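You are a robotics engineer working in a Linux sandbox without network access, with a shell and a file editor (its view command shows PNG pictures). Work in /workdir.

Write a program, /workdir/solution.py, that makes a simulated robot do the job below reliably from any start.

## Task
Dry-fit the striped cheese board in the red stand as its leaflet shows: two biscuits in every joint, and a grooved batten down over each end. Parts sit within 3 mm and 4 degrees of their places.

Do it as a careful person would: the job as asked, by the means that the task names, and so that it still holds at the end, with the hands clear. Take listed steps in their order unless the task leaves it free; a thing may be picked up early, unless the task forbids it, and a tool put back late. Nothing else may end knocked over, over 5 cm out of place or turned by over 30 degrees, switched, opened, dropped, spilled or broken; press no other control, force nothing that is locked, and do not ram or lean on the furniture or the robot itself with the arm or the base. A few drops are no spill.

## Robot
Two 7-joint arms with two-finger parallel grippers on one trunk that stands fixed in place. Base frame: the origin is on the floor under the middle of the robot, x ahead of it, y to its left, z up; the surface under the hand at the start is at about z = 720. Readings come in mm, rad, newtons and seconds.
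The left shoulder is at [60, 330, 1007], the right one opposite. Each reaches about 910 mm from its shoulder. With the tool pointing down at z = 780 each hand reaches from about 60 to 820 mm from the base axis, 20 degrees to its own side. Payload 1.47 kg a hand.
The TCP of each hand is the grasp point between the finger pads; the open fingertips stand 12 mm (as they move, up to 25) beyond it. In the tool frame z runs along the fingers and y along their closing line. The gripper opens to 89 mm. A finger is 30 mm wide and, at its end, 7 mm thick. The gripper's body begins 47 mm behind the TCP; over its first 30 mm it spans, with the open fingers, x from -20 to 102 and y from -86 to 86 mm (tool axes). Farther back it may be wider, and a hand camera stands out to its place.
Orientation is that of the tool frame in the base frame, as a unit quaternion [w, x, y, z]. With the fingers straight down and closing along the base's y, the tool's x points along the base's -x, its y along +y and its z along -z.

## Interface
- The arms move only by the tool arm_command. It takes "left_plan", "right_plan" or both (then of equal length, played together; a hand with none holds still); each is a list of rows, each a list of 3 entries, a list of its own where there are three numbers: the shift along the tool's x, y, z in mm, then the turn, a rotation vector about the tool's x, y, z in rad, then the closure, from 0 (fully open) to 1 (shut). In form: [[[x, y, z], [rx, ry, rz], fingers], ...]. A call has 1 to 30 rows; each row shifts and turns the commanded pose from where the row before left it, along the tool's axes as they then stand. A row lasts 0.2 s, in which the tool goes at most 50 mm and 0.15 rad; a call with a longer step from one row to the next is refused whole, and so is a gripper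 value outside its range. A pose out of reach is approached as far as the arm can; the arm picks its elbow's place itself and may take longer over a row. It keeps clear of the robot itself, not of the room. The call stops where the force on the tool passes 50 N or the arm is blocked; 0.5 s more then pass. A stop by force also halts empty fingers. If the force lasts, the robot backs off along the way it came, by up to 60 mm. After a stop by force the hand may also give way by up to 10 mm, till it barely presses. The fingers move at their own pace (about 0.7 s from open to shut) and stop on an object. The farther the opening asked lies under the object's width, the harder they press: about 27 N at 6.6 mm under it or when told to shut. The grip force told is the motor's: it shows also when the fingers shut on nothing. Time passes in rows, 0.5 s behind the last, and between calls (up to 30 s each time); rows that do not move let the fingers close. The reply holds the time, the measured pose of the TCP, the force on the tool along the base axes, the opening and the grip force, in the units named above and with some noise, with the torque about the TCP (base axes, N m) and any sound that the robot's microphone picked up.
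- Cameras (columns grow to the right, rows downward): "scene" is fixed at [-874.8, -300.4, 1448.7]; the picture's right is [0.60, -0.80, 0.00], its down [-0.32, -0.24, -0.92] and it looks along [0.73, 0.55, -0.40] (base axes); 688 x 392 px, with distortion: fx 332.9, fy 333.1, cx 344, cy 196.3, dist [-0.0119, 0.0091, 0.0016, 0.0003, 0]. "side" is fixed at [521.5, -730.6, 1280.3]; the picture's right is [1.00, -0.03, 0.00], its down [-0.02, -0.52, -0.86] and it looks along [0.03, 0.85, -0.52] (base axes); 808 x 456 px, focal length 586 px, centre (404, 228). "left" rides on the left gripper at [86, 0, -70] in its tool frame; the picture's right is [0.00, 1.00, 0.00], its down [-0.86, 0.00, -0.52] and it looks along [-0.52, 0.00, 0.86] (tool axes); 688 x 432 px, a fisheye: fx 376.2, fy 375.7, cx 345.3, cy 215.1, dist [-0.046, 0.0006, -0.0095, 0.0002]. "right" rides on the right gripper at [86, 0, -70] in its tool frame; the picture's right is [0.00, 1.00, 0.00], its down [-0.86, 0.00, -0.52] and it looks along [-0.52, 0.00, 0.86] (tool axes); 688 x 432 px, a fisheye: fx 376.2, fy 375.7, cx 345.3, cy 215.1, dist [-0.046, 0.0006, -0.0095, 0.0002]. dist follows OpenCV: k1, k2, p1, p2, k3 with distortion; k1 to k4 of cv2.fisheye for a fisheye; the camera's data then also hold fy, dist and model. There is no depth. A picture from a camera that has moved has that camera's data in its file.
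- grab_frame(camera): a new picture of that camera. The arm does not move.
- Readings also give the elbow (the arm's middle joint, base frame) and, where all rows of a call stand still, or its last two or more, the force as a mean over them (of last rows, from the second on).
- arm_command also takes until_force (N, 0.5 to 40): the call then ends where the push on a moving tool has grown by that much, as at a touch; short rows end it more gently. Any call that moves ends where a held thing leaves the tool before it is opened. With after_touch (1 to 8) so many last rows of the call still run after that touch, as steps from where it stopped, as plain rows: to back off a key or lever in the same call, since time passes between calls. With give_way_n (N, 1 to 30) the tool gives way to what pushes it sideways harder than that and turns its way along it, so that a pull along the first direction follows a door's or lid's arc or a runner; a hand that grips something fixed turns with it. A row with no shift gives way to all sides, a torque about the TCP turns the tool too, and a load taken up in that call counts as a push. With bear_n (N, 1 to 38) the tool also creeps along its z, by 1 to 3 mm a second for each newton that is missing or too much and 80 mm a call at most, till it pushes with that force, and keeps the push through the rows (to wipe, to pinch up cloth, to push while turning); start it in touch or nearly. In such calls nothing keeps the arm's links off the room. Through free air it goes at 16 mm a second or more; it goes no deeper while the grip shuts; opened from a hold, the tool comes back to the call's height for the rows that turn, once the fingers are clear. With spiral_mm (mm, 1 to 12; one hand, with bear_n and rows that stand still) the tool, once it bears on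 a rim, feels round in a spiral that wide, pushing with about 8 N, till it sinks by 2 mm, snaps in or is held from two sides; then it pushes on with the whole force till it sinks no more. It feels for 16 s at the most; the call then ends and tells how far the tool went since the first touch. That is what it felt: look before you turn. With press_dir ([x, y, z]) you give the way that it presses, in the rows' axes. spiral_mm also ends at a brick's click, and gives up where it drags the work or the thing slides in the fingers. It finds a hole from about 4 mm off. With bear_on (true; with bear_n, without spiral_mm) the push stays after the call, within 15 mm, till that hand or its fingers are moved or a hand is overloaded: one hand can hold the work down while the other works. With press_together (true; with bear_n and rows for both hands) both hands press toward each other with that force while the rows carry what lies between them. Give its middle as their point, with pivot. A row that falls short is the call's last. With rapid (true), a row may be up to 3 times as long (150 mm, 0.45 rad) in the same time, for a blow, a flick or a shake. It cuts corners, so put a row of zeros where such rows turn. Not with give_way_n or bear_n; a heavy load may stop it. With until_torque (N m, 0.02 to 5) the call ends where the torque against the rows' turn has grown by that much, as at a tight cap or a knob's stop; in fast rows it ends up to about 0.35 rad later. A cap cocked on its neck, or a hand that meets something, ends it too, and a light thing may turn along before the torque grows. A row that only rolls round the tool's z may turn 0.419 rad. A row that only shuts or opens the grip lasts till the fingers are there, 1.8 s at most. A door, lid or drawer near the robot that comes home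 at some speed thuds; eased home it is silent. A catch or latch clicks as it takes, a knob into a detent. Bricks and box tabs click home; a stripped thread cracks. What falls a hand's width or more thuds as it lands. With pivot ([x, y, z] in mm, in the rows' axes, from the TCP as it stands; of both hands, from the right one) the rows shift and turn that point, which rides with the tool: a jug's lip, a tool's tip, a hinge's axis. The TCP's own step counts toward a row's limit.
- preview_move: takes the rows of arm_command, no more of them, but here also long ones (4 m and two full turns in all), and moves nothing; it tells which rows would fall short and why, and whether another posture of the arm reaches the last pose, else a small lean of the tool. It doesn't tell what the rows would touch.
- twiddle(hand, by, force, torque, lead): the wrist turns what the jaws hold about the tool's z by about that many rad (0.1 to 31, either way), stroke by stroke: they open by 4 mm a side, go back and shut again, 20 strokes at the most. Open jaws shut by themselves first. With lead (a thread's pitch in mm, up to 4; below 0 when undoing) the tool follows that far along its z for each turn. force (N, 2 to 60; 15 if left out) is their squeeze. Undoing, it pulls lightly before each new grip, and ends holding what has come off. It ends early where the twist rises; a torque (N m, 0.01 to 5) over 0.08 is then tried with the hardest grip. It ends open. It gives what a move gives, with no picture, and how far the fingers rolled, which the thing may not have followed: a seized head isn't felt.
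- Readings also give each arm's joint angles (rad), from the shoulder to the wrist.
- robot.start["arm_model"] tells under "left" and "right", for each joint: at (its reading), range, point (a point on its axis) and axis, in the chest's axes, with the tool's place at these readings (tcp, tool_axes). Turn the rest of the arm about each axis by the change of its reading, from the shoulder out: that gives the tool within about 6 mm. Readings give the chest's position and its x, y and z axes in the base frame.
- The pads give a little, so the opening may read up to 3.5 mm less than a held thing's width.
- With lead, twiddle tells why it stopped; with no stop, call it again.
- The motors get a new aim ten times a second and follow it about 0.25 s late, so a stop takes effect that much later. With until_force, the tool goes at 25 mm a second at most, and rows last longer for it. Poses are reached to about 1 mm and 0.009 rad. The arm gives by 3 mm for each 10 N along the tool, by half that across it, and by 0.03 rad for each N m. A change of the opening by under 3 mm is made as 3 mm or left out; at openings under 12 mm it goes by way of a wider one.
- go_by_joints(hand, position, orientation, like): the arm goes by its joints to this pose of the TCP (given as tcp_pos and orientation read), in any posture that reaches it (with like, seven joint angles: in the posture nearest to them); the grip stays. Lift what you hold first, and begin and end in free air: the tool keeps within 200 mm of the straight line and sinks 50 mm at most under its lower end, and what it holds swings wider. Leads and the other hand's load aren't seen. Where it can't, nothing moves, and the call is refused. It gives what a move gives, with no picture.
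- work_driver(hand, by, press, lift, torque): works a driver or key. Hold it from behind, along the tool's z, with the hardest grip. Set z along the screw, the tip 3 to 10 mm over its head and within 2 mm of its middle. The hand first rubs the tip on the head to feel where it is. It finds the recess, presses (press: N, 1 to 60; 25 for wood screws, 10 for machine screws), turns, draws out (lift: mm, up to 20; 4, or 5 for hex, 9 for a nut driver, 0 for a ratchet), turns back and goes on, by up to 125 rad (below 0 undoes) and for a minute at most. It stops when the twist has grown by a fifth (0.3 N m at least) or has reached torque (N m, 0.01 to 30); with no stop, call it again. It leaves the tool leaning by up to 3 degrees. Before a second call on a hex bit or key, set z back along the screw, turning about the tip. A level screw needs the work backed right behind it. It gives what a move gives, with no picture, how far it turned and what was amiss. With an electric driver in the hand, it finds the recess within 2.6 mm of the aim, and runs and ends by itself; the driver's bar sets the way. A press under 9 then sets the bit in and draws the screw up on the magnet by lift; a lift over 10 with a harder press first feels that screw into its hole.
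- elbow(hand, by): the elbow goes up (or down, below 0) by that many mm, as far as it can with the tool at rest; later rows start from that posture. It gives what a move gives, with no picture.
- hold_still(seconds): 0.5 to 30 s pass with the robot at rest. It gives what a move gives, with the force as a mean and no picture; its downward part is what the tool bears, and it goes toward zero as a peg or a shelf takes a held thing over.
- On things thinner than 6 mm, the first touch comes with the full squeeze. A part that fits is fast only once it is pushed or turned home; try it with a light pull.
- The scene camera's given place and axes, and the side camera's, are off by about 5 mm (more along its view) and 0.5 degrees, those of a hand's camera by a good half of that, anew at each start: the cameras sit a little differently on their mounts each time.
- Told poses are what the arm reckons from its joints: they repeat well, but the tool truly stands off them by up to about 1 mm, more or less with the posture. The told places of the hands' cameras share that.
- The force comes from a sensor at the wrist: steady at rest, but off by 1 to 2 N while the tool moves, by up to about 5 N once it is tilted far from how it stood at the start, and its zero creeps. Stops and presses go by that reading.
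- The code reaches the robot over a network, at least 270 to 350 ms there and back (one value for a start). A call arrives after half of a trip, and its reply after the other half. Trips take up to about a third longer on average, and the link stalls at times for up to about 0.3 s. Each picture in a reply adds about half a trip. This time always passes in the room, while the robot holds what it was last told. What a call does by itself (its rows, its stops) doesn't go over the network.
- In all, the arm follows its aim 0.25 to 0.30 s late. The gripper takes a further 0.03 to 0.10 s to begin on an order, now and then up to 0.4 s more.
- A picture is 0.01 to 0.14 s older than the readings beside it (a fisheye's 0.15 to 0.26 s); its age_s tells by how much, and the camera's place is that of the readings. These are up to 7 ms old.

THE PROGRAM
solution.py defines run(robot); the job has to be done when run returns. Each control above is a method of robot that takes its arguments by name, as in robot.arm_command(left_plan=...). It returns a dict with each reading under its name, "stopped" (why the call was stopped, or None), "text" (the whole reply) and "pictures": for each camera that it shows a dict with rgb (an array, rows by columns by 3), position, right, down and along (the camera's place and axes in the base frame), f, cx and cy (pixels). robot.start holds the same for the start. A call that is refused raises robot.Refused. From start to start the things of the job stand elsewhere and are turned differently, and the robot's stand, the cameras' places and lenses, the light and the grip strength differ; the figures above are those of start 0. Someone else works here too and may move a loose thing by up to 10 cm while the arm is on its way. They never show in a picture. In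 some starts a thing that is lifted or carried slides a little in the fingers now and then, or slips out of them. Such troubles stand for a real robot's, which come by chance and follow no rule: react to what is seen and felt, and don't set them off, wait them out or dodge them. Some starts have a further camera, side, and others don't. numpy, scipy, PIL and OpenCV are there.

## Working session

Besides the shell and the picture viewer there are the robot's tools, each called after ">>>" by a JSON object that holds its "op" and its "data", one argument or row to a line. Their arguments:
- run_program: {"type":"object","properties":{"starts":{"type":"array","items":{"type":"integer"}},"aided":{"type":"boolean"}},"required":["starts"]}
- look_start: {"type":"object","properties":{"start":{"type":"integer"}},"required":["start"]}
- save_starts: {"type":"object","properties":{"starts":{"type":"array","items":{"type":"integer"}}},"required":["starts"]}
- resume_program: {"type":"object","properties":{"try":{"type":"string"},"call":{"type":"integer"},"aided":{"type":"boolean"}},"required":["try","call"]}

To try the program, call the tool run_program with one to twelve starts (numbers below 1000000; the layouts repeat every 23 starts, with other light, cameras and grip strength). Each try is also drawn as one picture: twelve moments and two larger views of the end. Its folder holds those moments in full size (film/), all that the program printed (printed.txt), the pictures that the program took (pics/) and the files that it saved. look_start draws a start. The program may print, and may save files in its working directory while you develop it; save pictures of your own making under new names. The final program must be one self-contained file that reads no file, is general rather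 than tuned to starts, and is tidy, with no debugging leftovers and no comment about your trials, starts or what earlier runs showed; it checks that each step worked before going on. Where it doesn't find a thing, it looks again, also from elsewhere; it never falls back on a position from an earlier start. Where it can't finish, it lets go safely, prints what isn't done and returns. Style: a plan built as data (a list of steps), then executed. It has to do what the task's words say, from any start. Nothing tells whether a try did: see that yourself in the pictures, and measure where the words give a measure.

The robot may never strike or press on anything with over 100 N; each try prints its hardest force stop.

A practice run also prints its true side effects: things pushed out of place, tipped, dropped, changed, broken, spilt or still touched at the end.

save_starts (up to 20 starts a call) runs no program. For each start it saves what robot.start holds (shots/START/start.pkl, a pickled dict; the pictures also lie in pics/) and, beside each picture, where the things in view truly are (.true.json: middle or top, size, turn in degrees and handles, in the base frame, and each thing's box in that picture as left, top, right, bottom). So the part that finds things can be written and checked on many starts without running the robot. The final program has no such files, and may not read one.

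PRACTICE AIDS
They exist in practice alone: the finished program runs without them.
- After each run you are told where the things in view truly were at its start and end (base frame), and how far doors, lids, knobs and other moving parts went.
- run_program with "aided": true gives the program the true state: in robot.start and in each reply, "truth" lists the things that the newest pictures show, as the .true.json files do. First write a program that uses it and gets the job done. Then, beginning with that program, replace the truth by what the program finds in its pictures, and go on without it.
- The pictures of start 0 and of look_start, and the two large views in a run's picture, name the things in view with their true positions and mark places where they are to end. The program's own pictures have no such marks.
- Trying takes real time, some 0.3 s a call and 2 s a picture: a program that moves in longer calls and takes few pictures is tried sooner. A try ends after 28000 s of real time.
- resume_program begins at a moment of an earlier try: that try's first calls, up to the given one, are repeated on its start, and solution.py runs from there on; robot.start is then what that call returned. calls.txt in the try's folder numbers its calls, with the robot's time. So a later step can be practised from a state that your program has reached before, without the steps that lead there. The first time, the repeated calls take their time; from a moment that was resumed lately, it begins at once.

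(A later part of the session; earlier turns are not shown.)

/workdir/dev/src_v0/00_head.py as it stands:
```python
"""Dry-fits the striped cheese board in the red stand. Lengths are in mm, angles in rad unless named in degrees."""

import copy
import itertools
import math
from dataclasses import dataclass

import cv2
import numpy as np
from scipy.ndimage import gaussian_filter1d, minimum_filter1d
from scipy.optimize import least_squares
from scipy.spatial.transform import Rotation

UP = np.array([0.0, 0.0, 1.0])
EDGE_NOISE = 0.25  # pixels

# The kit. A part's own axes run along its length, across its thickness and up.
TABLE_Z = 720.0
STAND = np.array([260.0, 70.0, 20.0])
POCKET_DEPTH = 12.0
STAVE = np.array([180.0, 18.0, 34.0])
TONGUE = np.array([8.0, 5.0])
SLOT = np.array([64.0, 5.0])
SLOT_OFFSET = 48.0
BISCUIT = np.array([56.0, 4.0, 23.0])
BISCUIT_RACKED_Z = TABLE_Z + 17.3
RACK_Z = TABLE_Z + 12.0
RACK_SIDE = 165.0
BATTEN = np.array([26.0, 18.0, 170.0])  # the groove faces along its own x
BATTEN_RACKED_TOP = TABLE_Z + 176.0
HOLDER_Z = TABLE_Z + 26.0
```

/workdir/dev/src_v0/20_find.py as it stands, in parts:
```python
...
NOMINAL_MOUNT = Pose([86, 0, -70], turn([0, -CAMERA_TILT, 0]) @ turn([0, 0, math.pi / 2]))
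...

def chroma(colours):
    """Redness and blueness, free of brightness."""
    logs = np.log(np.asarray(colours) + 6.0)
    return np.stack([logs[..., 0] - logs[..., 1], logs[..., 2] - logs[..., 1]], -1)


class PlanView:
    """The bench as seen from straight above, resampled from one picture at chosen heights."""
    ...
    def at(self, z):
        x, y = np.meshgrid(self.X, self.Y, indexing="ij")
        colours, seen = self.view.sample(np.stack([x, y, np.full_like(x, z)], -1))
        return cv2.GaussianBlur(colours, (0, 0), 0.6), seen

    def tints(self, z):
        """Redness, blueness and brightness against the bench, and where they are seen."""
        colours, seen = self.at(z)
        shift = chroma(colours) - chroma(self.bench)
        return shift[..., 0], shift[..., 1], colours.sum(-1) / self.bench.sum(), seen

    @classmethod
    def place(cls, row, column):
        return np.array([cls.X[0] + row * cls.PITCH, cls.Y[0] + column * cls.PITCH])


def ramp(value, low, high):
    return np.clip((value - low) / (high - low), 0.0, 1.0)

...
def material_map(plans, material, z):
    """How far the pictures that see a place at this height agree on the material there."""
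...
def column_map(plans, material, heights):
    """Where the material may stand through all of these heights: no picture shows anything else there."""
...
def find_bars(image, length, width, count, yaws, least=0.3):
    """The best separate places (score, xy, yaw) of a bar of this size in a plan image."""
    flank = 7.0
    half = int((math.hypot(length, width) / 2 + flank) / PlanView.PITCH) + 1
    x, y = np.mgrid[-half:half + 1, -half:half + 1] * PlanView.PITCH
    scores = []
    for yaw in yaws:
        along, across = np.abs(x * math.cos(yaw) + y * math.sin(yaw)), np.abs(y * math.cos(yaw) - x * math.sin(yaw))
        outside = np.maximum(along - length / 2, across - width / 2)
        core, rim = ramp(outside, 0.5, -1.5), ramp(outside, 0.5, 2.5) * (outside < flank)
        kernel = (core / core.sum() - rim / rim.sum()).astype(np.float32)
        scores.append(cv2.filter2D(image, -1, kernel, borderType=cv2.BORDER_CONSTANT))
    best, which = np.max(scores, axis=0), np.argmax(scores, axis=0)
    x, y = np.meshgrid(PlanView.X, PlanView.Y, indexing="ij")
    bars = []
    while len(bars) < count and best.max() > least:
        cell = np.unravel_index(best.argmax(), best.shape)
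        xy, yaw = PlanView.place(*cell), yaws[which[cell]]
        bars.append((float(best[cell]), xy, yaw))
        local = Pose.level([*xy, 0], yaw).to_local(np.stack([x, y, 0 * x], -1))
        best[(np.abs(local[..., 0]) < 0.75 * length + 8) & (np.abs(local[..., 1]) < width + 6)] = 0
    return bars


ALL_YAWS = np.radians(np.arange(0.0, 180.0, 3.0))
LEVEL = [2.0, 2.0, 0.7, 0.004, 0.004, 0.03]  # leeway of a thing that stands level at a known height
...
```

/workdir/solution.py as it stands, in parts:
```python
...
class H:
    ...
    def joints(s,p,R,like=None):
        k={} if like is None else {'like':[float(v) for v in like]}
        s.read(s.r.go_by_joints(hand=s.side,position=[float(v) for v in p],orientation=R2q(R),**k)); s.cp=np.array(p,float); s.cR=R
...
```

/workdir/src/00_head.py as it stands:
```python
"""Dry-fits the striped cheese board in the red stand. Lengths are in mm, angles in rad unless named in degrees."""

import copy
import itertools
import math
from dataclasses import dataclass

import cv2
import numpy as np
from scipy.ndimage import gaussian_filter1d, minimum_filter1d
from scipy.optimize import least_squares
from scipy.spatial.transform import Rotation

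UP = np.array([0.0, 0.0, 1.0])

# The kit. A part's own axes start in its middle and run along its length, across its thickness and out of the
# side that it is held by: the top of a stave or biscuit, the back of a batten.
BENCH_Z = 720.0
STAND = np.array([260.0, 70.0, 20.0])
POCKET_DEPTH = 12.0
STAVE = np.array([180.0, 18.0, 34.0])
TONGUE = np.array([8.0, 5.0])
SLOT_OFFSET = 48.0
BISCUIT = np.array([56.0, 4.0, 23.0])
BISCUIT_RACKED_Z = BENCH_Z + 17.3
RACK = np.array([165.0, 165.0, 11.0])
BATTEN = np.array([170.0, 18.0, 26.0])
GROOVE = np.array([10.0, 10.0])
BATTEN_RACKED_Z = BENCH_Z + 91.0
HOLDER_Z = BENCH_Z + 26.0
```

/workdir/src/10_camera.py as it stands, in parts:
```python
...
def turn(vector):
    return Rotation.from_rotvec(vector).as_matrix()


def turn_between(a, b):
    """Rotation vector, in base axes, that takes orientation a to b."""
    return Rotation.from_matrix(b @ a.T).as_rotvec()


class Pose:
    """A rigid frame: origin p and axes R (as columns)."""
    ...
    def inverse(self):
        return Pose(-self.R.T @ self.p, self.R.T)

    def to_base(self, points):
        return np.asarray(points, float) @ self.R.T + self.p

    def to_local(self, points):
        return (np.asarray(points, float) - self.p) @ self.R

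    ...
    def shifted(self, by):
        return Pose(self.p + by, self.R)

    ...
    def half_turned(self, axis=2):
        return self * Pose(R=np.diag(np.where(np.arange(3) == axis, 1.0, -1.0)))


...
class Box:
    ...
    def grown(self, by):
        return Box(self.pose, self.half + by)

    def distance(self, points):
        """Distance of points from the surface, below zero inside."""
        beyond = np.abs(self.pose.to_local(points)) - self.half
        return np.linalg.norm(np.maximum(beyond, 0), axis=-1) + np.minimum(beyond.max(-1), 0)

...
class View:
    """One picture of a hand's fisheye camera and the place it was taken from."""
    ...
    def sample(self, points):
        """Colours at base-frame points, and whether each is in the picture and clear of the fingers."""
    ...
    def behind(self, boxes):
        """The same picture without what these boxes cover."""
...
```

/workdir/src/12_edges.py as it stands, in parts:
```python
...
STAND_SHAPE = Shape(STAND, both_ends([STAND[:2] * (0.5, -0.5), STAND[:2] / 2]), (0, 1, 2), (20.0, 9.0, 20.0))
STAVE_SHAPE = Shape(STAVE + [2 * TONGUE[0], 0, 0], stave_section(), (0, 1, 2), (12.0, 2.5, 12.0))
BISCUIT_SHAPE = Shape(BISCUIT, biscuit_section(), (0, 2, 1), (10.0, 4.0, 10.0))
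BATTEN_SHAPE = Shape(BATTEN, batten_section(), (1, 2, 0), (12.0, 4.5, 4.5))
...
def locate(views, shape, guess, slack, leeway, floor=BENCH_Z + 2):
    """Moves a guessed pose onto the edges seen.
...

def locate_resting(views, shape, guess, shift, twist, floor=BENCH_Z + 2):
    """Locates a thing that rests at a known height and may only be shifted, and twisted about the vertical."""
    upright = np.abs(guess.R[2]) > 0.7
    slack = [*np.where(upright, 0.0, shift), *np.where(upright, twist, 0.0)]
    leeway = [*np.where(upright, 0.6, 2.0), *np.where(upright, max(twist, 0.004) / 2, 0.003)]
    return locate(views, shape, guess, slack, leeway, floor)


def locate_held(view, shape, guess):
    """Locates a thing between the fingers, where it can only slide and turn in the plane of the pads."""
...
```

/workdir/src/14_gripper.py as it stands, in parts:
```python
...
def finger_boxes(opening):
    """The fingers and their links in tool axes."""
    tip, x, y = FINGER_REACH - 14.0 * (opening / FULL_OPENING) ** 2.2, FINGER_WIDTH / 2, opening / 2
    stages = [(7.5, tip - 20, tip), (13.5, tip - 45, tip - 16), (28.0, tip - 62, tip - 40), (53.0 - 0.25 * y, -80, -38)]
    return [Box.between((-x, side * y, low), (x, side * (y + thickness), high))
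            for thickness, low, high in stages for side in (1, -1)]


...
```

View /workdir/pics/a.png

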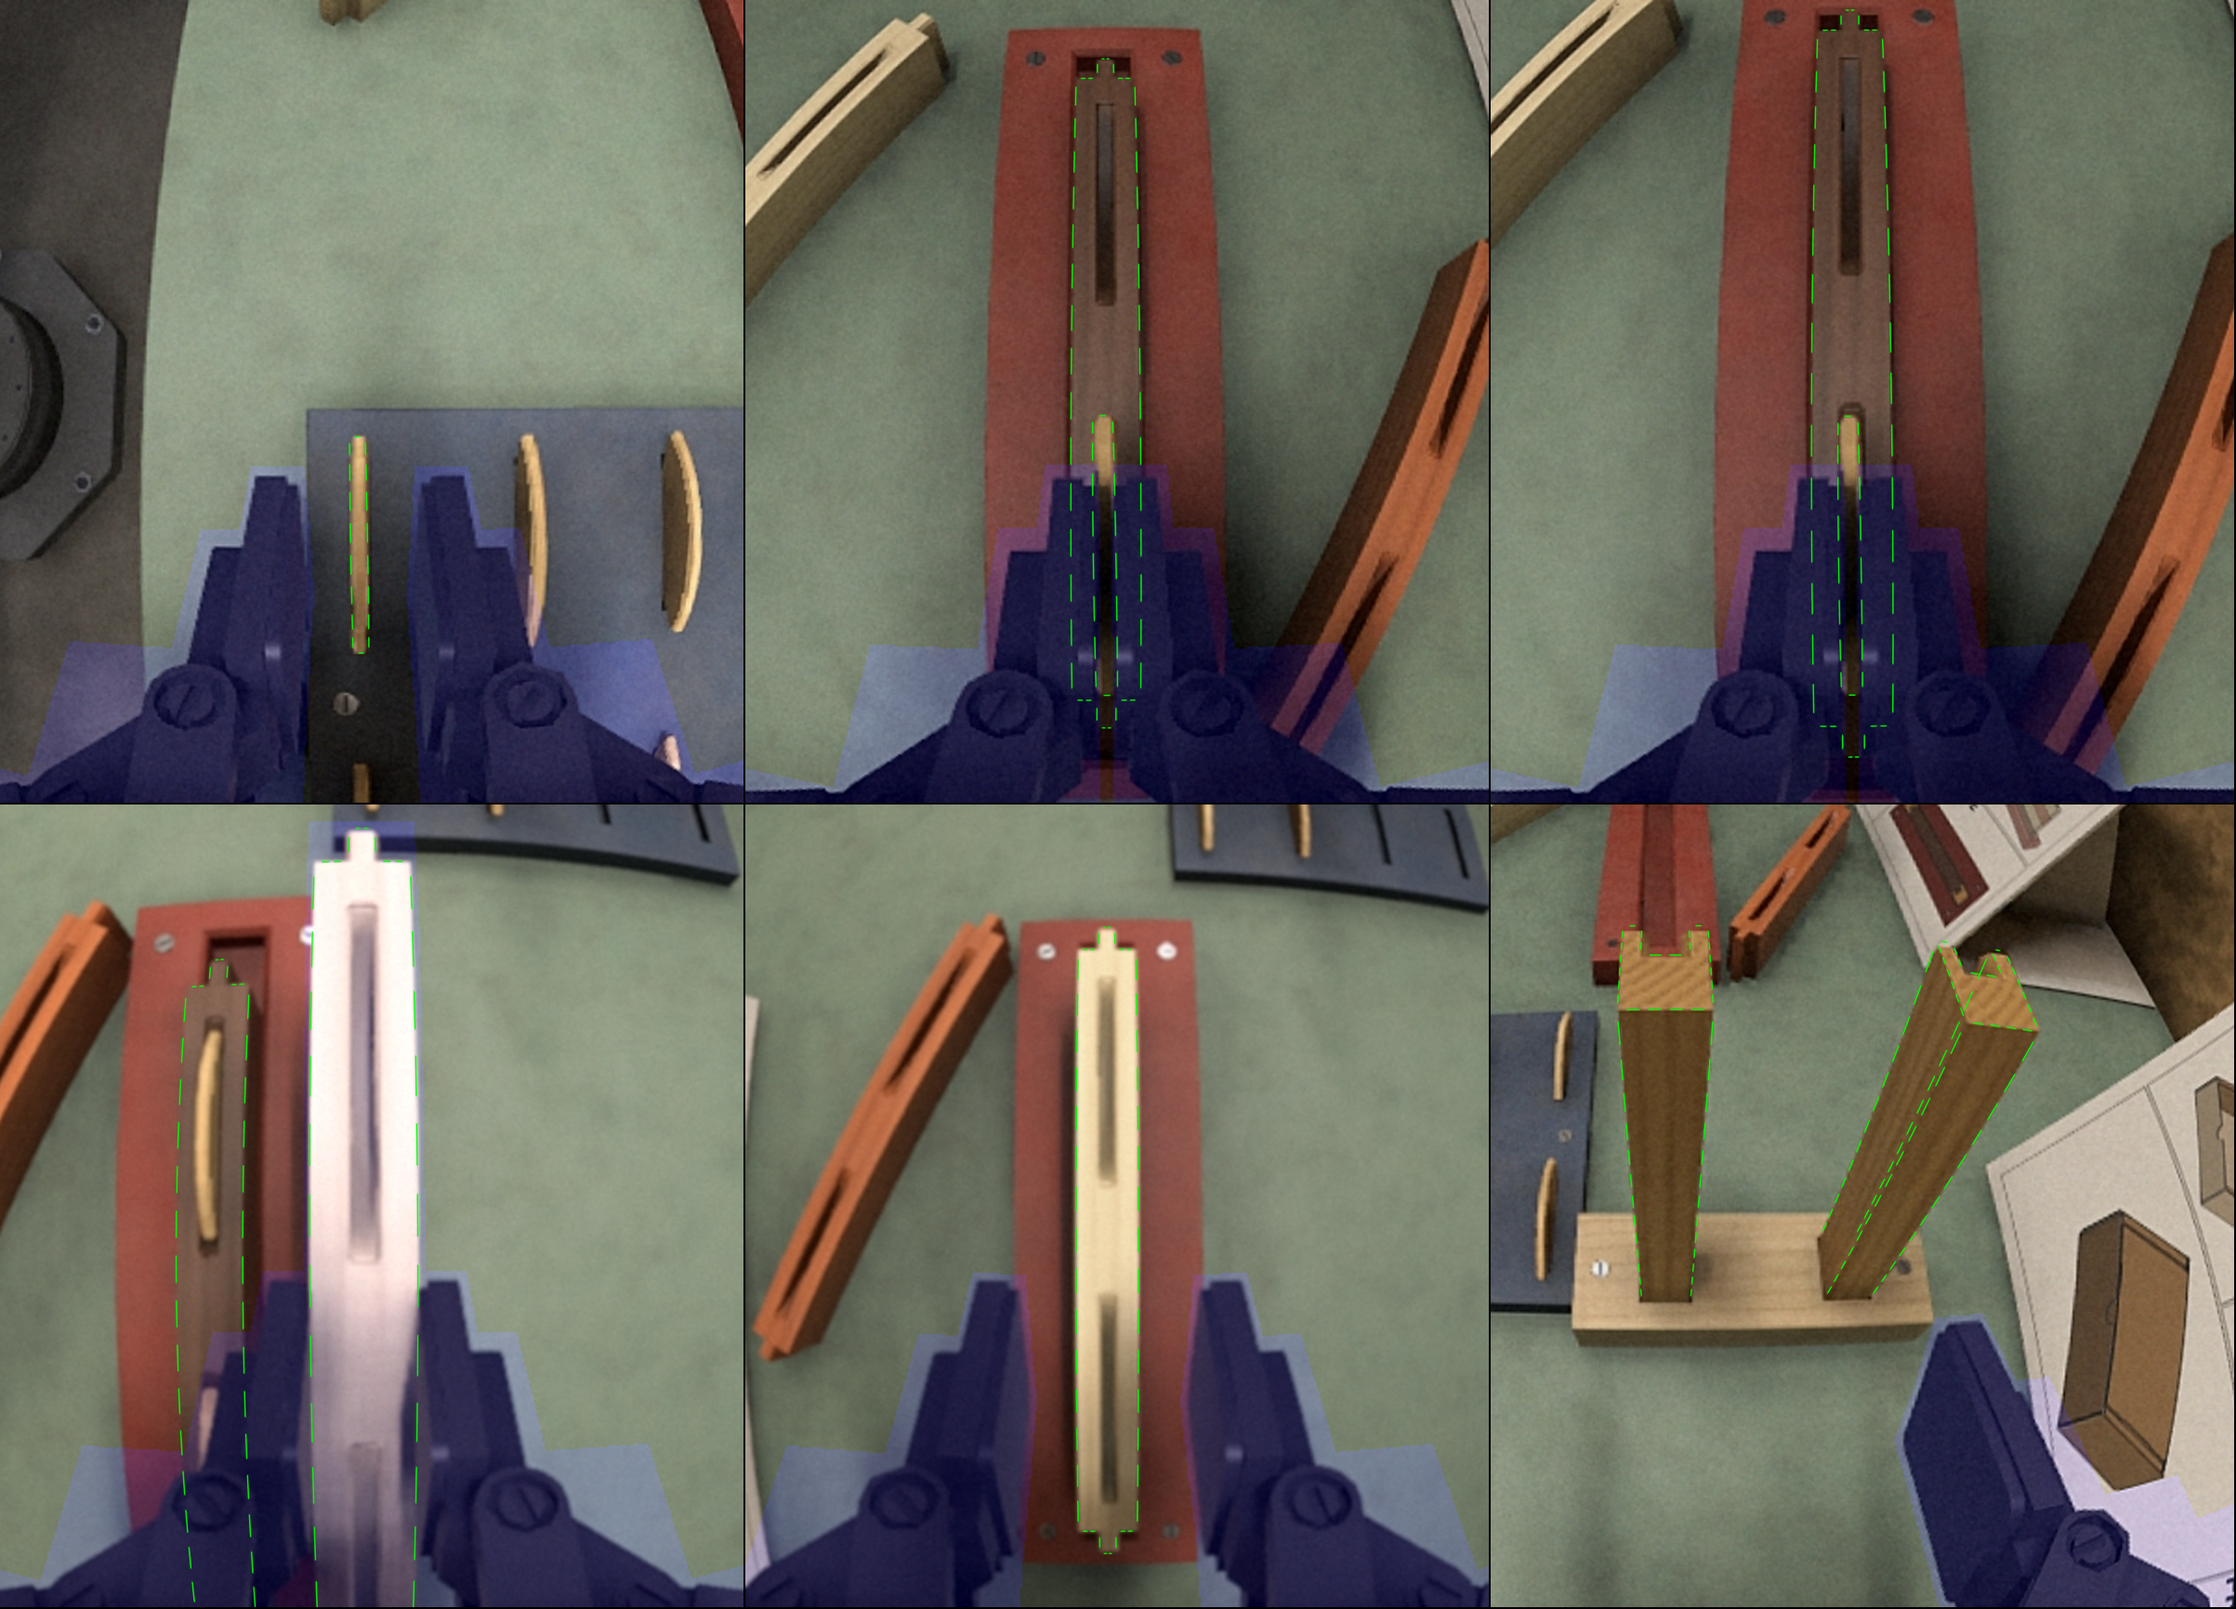

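```bash
cd /workdir && python3 - <<'E'
s=open('src/12_edges.py').read()
i=s.index('def locate_resting')
s=s[:i]+'''def locate_resting(views, shape, guess, shift, twist, floor=BENCH_Z + 2):
    """Locates a thing that rests at a known height and may only be shifted, and twisted about the vertical."""
    upright = np.abs(guess.R[2]) > 0.7
    slack = [*np.where(upright, 0.0, shift), *np.where(upright, twist, 0.0)]
    leeway = [*np.where(upright, 1.0, 2.0), *np.where(upright, max(twist, 0.004) / 2, 0.002)]
    return locate(views, shape, guess, slack, leeway, floor)


'''
open('src/12_edges.py','w').write(s)
E
cat > src/16_parts.py <<'E'
# ---------------------------------------------------------------- the parts and the plan

@dataclass(eq=False)
class Kind:
    """A kind of part and how it is handled."""
    name: str
    wood: str
    shape: Shape
    depth: float  # how far the fingers reach down its sides
    leans: tuple  # of the tool toward its far end, in degrees, best first
    alongs: tuple  # of the fingertips from its middle, best first
    travel: float  # how far it goes down into its joint
    push: float  # the force that seats it, in N


def stave_kind(name, wood):
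    return Kind(name, wood, STAVE_SHAPE, 19.0, (38, 44, 50, 56, 30), (0, -15, 15, -30, 30, -45), POCKET_DEPTH, 8.0)


BOTTOM_STAVE, TOP_STAVE = stave_kind("slotted walnut stave", "walnut"), stave_kind("plain walnut stave", "walnut")
MAPLE_STAVE, CHERRY_STAVE = stave_kind("maple stave", "maple"), stave_kind("cherry stave", "cherry")
OVAL_BISCUIT = Kind("biscuit", "beech", BISCUIT_SHAPE, 9.0, (40, 46, 52, 58, 32, 24), (3,), BISCUIT[2] / 2, 4.0)
GROOVED_BATTEN = Kind("batten", "oak", BATTEN_SHAPE, 19.0, (42, 36, 48, 30, 54, 60), (0, 12, -15), BATTEN[0], 8.0)


@dataclass(eq=False)
class Part:
    kind: Kind
    pose: Pose

    @property
    def box(self):
        return self.kind.shape.box(self.pose)

    def carried(self, frame):
        return Part(self.kind, frame * self.pose)


@dataclass
class Step:
    """One step of the leaflet: a part of this kind goes to this place, given in the stand's axes."""
    name: str
    kind: Kind
    place: Pose


def upright_batten(middle, back):
    """The pose of a standing batten whose back faces this way."""
    return Pose(middle, np.array([-UP, np.cross(back, -UP), back]).T)


def leaflet_steps():
    steps, floor = [], STAND[2] / 2 - POCKET_DEPTH
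    for level, kind in enumerate((BOTTOM_STAVE, MAPLE_STAVE, CHERRY_STAVE, MAPLE_STAVE, TOP_STAVE)):
        joint = floor + level * STAVE[2]
        for end, way in (("left", 1), ("right", -1)) if level else ():
            steps.append(Step(f"{end} biscuit of joint {level}", OVAL_BISCUIT, Pose([way * SLOT_OFFSET, 0, joint])))
        steps.append(Step(f"stave {level + 1}, the {kind.name}", kind, Pose([0, 0, joint + STAVE[2] / 2])))
    for end, way in (("right", -1), ("left", 1)):
        middle = [way * ((STAVE[0] + BATTEN[2]) / 2 + BATTEN_PLAY), 0, floor + BATTEN[0] / 2]
        steps.append(Step(f"{end} batten", GROOVED_BATTEN, upright_batten(middle, [way, 0.0, 0.0])))
    return steps


E
sed -i 's/^GROOVE = .*/GROOVE = np.array([10.0, 10.0])\nBATTEN_PLAY = 0.7/' src/00_head.py
python3 - <<'E'
s=open('/workdir/dev/old_find.py').read()
a=s.index('def chroma'); b=s.index('ALL_YAWS')
core=s[a:b].replace('TABLE_Z','BENCH_Z')
open('/workdir/src/20_find.py','w').write('''# ---------------------------------------------------------------- finding things on the bench

ALL_YAWS = np.radians(np.arange(0.0, 180.0, 3.0))


'''+core+'''def views_of(plans):
    return [plan.view for plan in plans]


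def find_stand(plans):
    """The stand's pose, with its x to the robot's left."""
    for _, xy, yaw in find_bars(material_map(plans, "red", BENCH_Z + STAND[2]), *STAND[:2], 1, ALL_YAWS, least=0.5):
        guess = Pose.level([*xy, BENCH_Z + STAND[2] / 2], yaw)
        pose, share = locate_resting(views_of(plans), STAND_SHAPE, guess, 4.0, 0.03, BENCH_Z + STAND[2] - 2)
        if share > 0.4:
            return Pose.level([*pose.p[:2], guess.p[2]], pose.yaw)
    return None


def find_rack(plans):
    """The blue biscuit rack, as a box."""
    blue = (material_map(plans, "blue", BENCH_Z + RACK[2]) > 0.4).astype(np.uint8)
    blue = cv2.morphologyEx(blue, cv2.MORPH_CLOSE, np.ones((11, 11), np.uint8))
    blue = cv2.morphologyEx(blue, cv2.MORPH_OPEN, np.ones((25, 25), np.uint8))
    contours, _ = cv2.findContours(blue, cv2.RETR_EXTERNAL, cv2.CHAIN_APPROX_SIMPLE)
    contours = [c for c in contours if 0.5 < cv2.contourArea(c) * PlanView.PITCH ** 2 / RACK[:2].prod() < 1.5]
    if not contours:
        return None
    (column, row), (width, length), degrees = cv2.minAreaRect(max(contours, key=cv2.contourArea))
    return Box(Pose.level([*PlanView.place(row, column), BENCH_Z + RACK[2] / 2], -math.radians(degrees)),
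               np.array([length * PlanView.PITCH, width * PlanView.PITCH, RACK[2]]) / 2)


def slot_contrast(view, stave):
    """How much darker a stave's top is where its slots would be; None if that isn't in view."""
    along = np.add.outer([-SLOT_OFFSET, SLOT_OFFSET], np.linspace(-20, 20, 12)).ravel()
    colours, seen = view.sample(stave.to_base([[[x, y, STAVE[2] / 2] for x in along] for y in (-5.5, -1.2, 0, 1.2, 5.5)]))
    if seen.all(0).sum() < 8:
        return None
    level = colours[:, seen.all(0)].sum(-1).mean(1)
    return 1.0 - level[1:4].min() / level[[0, 4]].mean()


def shows_slots(views, stave):
    nearest_first = sorted(views, key=lambda view: np.linalg.norm(view.camera.p - stave.p))
    contrasts = [c for c in (slot_contrast(view, stave) for view in nearest_first) if c is not None]
    return bool(contrasts) and contrasts[0] > 0.2


def find_staves(plans, wood):
    """Staves of this wood that stand on edge on the bench, best first."""
    z = BENCH_Z + STAVE[2]
    image = material_map(plans, wood, z) * column_map(plans, "not bench", (BENCH_Z + 2, z - 2))
    rated = []
    for score, xy, yaw in find_bars(image, STAVE[0] + TONGUE[0], STAVE[1], 4, ALL_YAWS):
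        guess = Pose.level([*xy, z - STAVE[2] / 2], yaw)
        pose, share = locate_resting(views_of(plans), STAVE_SHAPE, guess, 5.0, 0.04)
        rated.append((score + share, Pose.level([*pose.p[:2], guess.p[2]], pose.yaw), score, share))
    return sorted(rated, key=lambda r: -r[0])


def find_biscuits(plans, rack):
    """The biscuits that stand in the rack."""
    inside = rack.distance(PlanView.grid(rack.pose.p[2])) < 4
    image = (material_map(plans, "beech", BISCUIT_RACKED_Z + 4) * inside).astype(np.float32)
    bars = find_bars(image, BISCUIT[0] - 4, BISCUIT[1] + 1, 8, ALL_YAWS, least=0.25)
    yaw = np.angle(sum(score * np.exp(2j * yaw) for score, _, yaw in bars)) / 2
    return [Part(OVAL_BISCUIT, Pose.level([*xy, BISCUIT_RACKED_Z], yaw)) for _, xy, _ in bars]


def groove_contrast(views, batten):
    """How far the place of the groove in a batten's upper end differs in colour from the wood beside it."""
    patch = np.array([[-BATTEN[0] / 2, y, z] for y in (-2, 0, 2) for z in (-2, 0, 2)])
    total = 0.0
    for view in views:
        colours, seen = view.sample(batten.to_base([patch + [0, 0, (GROOVE[1] - BATTEN[2]) / 2], patch + [0, 0, 2]]))
        total += seen.all() * np.abs(np.diff(np.log(colours.mean(1) + 6.0), axis=0)).sum()
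    return total


def find_battens(plans):
    """The battens that stand in their holder."""
    image = column_map(plans, "oak", np.linspace(HOLDER_Z + 20, BATTEN_RACKED_Z + BATTEN[0] / 2 - 3, 5))
    views, rated = views_of(plans), []
    for score, xy, _ in find_bars(image, BATTEN[2], BATTEN[1], 4, ALL_YAWS[::5], least=0.3):
        fits = [locate_resting(views, BATTEN_SHAPE, upright_batten([*xy, BATTEN_RACKED_Z], turn(UP * yaw)[0]), 6.0, 0.3,
                               HOLDER_Z + 2) for yaw in ALL_YAWS[::10]]
        pose, share = max(fits, key=lambda fit: fit[1])
        pose = max((pose, pose.half_turned(0)), key=lambda way: groove_contrast(views, way))
        rated.append((score + share, pose, score, share))
    return sorted(rated, key=lambda r: -r[0])


''')
s=open('/workdir/src/20_find.py').read()
s=s.replace('''        x, y = np.meshgrid(self.X, self.Y, indexing="ij")
        colours, seen = self.view.sample(np.stack([x, y, np.full_like(x, z)], -1))
''','''        colours, seen = self.view.sample(self.grid(z))
''')
s=s.replace('''    @classmethod
    def place(''','''    @classmethod
    def grid(cls, z):
        x, y = np.meshgrid(cls.X, cls.Y, indexing="ij")
        return np.stack([x, y, np.full_like(x, z)], -1)

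    @classmethod
    def place(''')
s=s.replace('''    x, y = np.meshgrid(PlanView.X, PlanView.Y, indexing="ij")
    bars = []''','''    bars = []''').replace("to_local(np.stack([x, y, 0 * x], -1))","to_local(PlanView.grid(0.0))")
open('/workdir/src/20_find.py','w').write(s)
E
cat > src/30_hand.py <<'E'
# ---------------------------------------------------------------- moving a hand

SHOULDER = np.array([60.0, 330.0, 1007.0])
WRIST_BEHIND, WRIST_OFFSET = 247.0, 76.0
EASY_STRETCH, MOST_STRETCH = 625.0, 643.0  # from the shoulder to the wrist joint; the arm is straight at 650
FINGERS_DOWN = np.diag([1.0, -1.0, -1.0])
ROW_SHIFT, ROW_TURN, MOST_ROWS = 42.0, 0.14, 30
WIDE_BERTH = 15.0
ELBOW_UP = [0.0, -0.4, 0.0, 2.4, 0.0, 0.5, 0.0]


class Mishap(Exception):
    """Something went otherwise than planned; the step may be tried again."""


def orientation(azimuth, pitch, lean):
    """Fingers down and the camera toward the azimuth; then pitched sideways, and leant to point under the camera."""
    return Rotation.from_euler("ZXY", [azimuth, pitch, -lean]).as_matrix() @ FINGERS_DOWN


def stance_of(tool, azimuth_near):
    """A tool pose as position, azimuth, pitch and lean."""
    azimuth, pitch, lean = Rotation.from_matrix(tool.R @ FINGERS_DOWN).as_euler("ZXY")
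    return np.array([*tool.p, azimuth_near + math.remainder(azimuth - azimuth_near, math.tau), pitch, -lean])


class Hull:
    """Points over the gripper and its load, in tool axes, each with the room that it needs."""

    def __init__(self, opening, load=None):
        fingers = finger_boxes(opening)
        groups = [(fingers[:4], 6.0, 1.5), (fingers[4:], 14.0, 4.0), (BODY, 22.0, 6.0), ([load.box] if load else [], 8.0, 1.0)]
        clouds = [(box.points(spacing), room) for boxes, spacing, room in groups for box in boxes]
        self.points = np.concatenate([points for points, _ in clouds])
        self.room = np.concatenate([np.full(len(points), room) for points, room in clouds])


class Hand:
    """One arm with its gripper and camera."""

    def __init__(self, robot, side):
        self.robot, self.side = robot, side
        self.mirror = 1.0 if side == "left" else -1.0
        self.shoulder = SHOULDER * [1, self.mirror, 1]
        self.mount = NOMINAL_MOUNT
        self.closure, self.load = 0.0, None
        self.read(robot.start)
        self.aim = self.tool
        self.azimuth = stance_of(self.tool, self.mirror * self.joints[6])[3]

    def read(self, reply):
        w, x, y, z = reply[self.side + "_orientation"]
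        self.tool = Pose(reply[self.side + "_tcp_pos"], Rotation.from_quat([x, y, z, w]).as_matrix())
        self.force = np.array(reply[self.side + "_ft_force"])
        self.opening = reply[self.side + "_gripper_width"]
        self.joints = np.array(reply[self.side + "_joint angles"])
        self.stopped = reply["stopped"]

    # Room and reach

    def stretch(self, tool):
        wrist = tool.to_local(self.shoulder) + [0, 0, WRIST_BEHIND]
        return math.hypot(math.hypot(wrist[0], wrist[1]) - WRIST_OFFSET, wrist[2])

    def within_reach(self, tool):
        """The pose, drawn in toward the shoulder as far as it has to be."""
        while self.stretch(tool) > MOST_STRETCH:
            inward = (self.shoulder - tool.to_base([0, 0, -WRIST_BEHIND])) * [1, 1, 0.2]
            tool = tool.shifted(2.0 * inward / np.linalg.norm(inward))
        return tool

    def clearance(self, tool, hull, obstacles):
        """The least room to spare between the bench or an obstacle and the gripper, its load or the forearm."""
        wrist = tool.to_base([0, 0, -WRIST_BEHIND])
        points = np.concatenate([tool.to_base(hull.points), wrist + np.outer([0.1, 0.2, 0.3], self.shoulder - wrist)])
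        room = np.concatenate([hull.room, [55.0] * 3])
        least = min(WIDE_BERTH, np.min(points[:, 2] - room) - BENCH_Z)
        for box in obstacles:
            near = np.abs(points - box.pose.p).max(1) < np.linalg.norm(box.half) + room + WIDE_BERTH
            if near.any():
                least = min(least, np.min(box.distance(points[near]) - room[near]))
        return least

    def boxes(self):
        """The gripper as an obstacle for the other hand."""
        return [box.carried(self.tool) for box in BODY + finger_boxes(self.opening)]

    # Moves

    def play(self, poses, step=ROW_SHIFT, **options):
        """Takes the tool through the poses. A pose given twice makes it stand still for a row."""
        rows = []
        for pose in poses:
            start, spin = self.aim, Rotation.from_matrix(self.aim.R.T @ pose.R).as_rotvec()
            count = max(1, math.ceil(max(np.linalg.norm(pose.p - start.p) / step, np.linalg.norm(spin) / ROW_TURN)))
            for k in range(1, count + 1):
                rows.append([self.aim.to_local(self.aim.p + (pose.p - start.p) / count).tolist(),
                             (spin / count).tolist(), self.closure])
                self.aim = Pose(start.p + (pose.p - start.p) * k / count, start.R @ turn(spin * k / count))
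            self.azimuth = stance_of(pose, self.azimuth)[3]
        for first in range(0, len(rows), MOST_ROWS):
            self.read(self.robot.arm_command(**{self.side + "_plan": rows[first:first + MOST_ROWS]}, **options))
            if self.stopped:
                break
        if self.stopped or self.miss(self.aim) > 5.0:
            self.aim = self.tool
        self.check_load()

    def miss(self, goal):
        """How far the fingers, or the ends of a stave in them, are from where they should be."""
        return np.linalg.norm(goal.p - self.tool.p) + 60.0 * np.linalg.norm(turn_between(goal.R, self.tool.R))

    def check_load(self):
        if self.load and self.closure == 1.0 and self.opening < 0.5 * self.grip_width:
            name, self.load = self.load.kind.name, None
            raise Mishap(f"the {name} has left the {self.side} hand")

    def routes(self, goal):
        """Ways to a pose, as lists of legs: straight, or up, across and down at growing heights."""
        start, end = stance_of(self.aim, self.azimuth), stance_of(goal, -0.4 * self.mirror)
        ways = [[start, end]]
        for lift in (0, 30, 60, 100, 150, 210):
            height = max(start[2], end[2]) + lift
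            ways.append([start, *[np.where(np.arange(6) == 2, height, s) for s in (start, end)], end])
        for way in ways:
            legs = []
            for a, b in zip(way, way[1:]):
                rows = max(np.linalg.norm(b[:3] - a[:3]) / ROW_SHIFT, np.linalg.norm(b[3:] - a[3:]) / ROW_TURN)
                if rows > 1e-3:
                    stances = np.linspace(a, b, 2 * math.ceil(rows * 1.02) + 1)[1:]
                    legs.append([self.within_reach(Pose(s[:3], orientation(*s[3:]))) for s in stances])
            yield legs

    def travel(self, goal, obstacles):
        """Goes to a pose by the lowest way that gives the obstacles a wide berth."""
        goal, hull = self.within_reach(goal), Hull(self.opening, self.load)
        ends = [(end.p, self.clearance(end, hull, obstacles)) for end in (self.aim, goal)]
        best, best_spare = None, -np.inf
        for legs in self.routes(goal):
            spare = 0.0
            for pose in itertools.chain(*legs):
                wanted = min(WIDE_BERTH, *[room + 0.3 * np.linalg.norm(pose.p - p) for p, room in ends]) - 1.0
                room = self.clearance(pose, hull, obstacles)
                spare = min(spare, room - wanted if room > min(0.0, ends[0][1] - 0.5) else -np.inf)
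                if spare <= best_spare:
                    break
            if spare > best_spare:
                best, best_spare = legs, spare
            if spare == 0.0:
                break
        if best is None:
            raise Mishap(f"the {self.side} hand has no clear way")
        self.play([pose for leg in best for pose in (*leg[1::2], leg[-1])] + [goal])
        if self.miss(goal) > 5.0:
            raise Mishap(f"the {self.side} hand did not arrive ({self.stopped})")

    def settle(self, goal, away, tolerance=0.7):
        """Goes to a nearby pose closely. Tiny moves stall in the joints, so each correction backs away first."""
        self.play([goal] * 3)
        for _ in range(2):
            if self.miss(goal) > tolerance:
                self.aim = self.tool
                self.play([goal.shifted(away * 10.0), goal, goal, goal])

    def feel(self, goal, force, step=4.0):
        """Goes to a pose slowly, and stops at a touch."""
        self.play([goal], step, until_force=force)
        return bool(self.stopped)

    def open(self, opening):
        self.closure, self.load = 1.0 - min(opening / FULL_OPENING, 1.0), None
        self.play([self.aim])

    def shut(self, part, width):
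        """Grips a part, given in the base frame, across this width."""
        self.closure = 1.0
        self.play([self.aim])
        if not -3.5 < self.opening - width < 2.0 or self.opening < 1.5:
            raise Mishap(f"the {self.side} hand did not get the {part.kind.name} (opening {self.opening:.1f})")
        self.load, self.grip_width = part.carried(self.tool.inverse()), width

    def held(self):
        return self.load.carried(self.tool)

    def raise_elbow(self):
        """Brings the arm back to its elbow-up posture if it has wound away from it. Needs free air."""
        if np.abs(self.joints - ELBOW_UP)[::2].max() > 1.2:
            x, y, z, w = Rotation.from_matrix(self.aim.R).as_quat().tolist()
            try:
                self.read(self.robot.go_by_joints(hand=self.side, position=self.aim.p.tolist(),
                                                  orientation=[w, x, y, z], like=ELBOW_UP))
            except self.robot.Refused as refusal:
                print(f"The {self.side} arm keeps its posture: {refusal}")
            self.aim = self.tool

    # Pictures

    def picture(self):
        return self.robot.grab_frame(camera=self.side)["pictures"][self.side]

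    def view(self, picture=None):
        view = View(picture or self.picture(), self.tool * self.mount)
        return view.behind([box.grown(0.7).carried(self.tool) for box in finger_boxes(self.opening)])


E
cat > dev/x6.py <<'E'
import pickle
def run(robot):
    H=[Hand(robot,s) for s in('left','right')]; log=[]
    for h in H:
        print(h.side,'start',h.joints,h.azimuth)
        h.travel(Pose([490,420*h.mirror,1030],orientation(0,0,math.radians(31))),[])
        print(h.joints,h.tool.p); h.raise_elbow(); print(h.joints,h.tool.p)
    for h in H:
        for y in(400,170):
            h.travel(Pose([580,(y if h.mirror>0 else -y+50),1020],orientation(0,0,math.radians(42))),[])
            log.append((h.side,h.tool.p,h.tool.R,h.opening,h.picture()))
        h.travel(Pose([490,420*h.mirror,1030],orientation(0,0,math.radians(31))),[]); print(h.joints)
    pickle.dump(log,open('log.pkl','wb'))
E
cat > dev/build.sh <<'E'
#!/bin/bash
# dev/build.sh [harness.py]
cd /workdir; cat src/*.py > solution.py; for f in "$@"; do cat $f >> solution.py; done; python3 -c "exec(open('solution.py').read())"
E
chmod +x dev/build.sh; echo 'np.set_printoptions(precision=2,suppress=True,linewidth=170)' >> dev/x6.py; dev/build.sh dev/x6.py
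```

```text
(no output)
```

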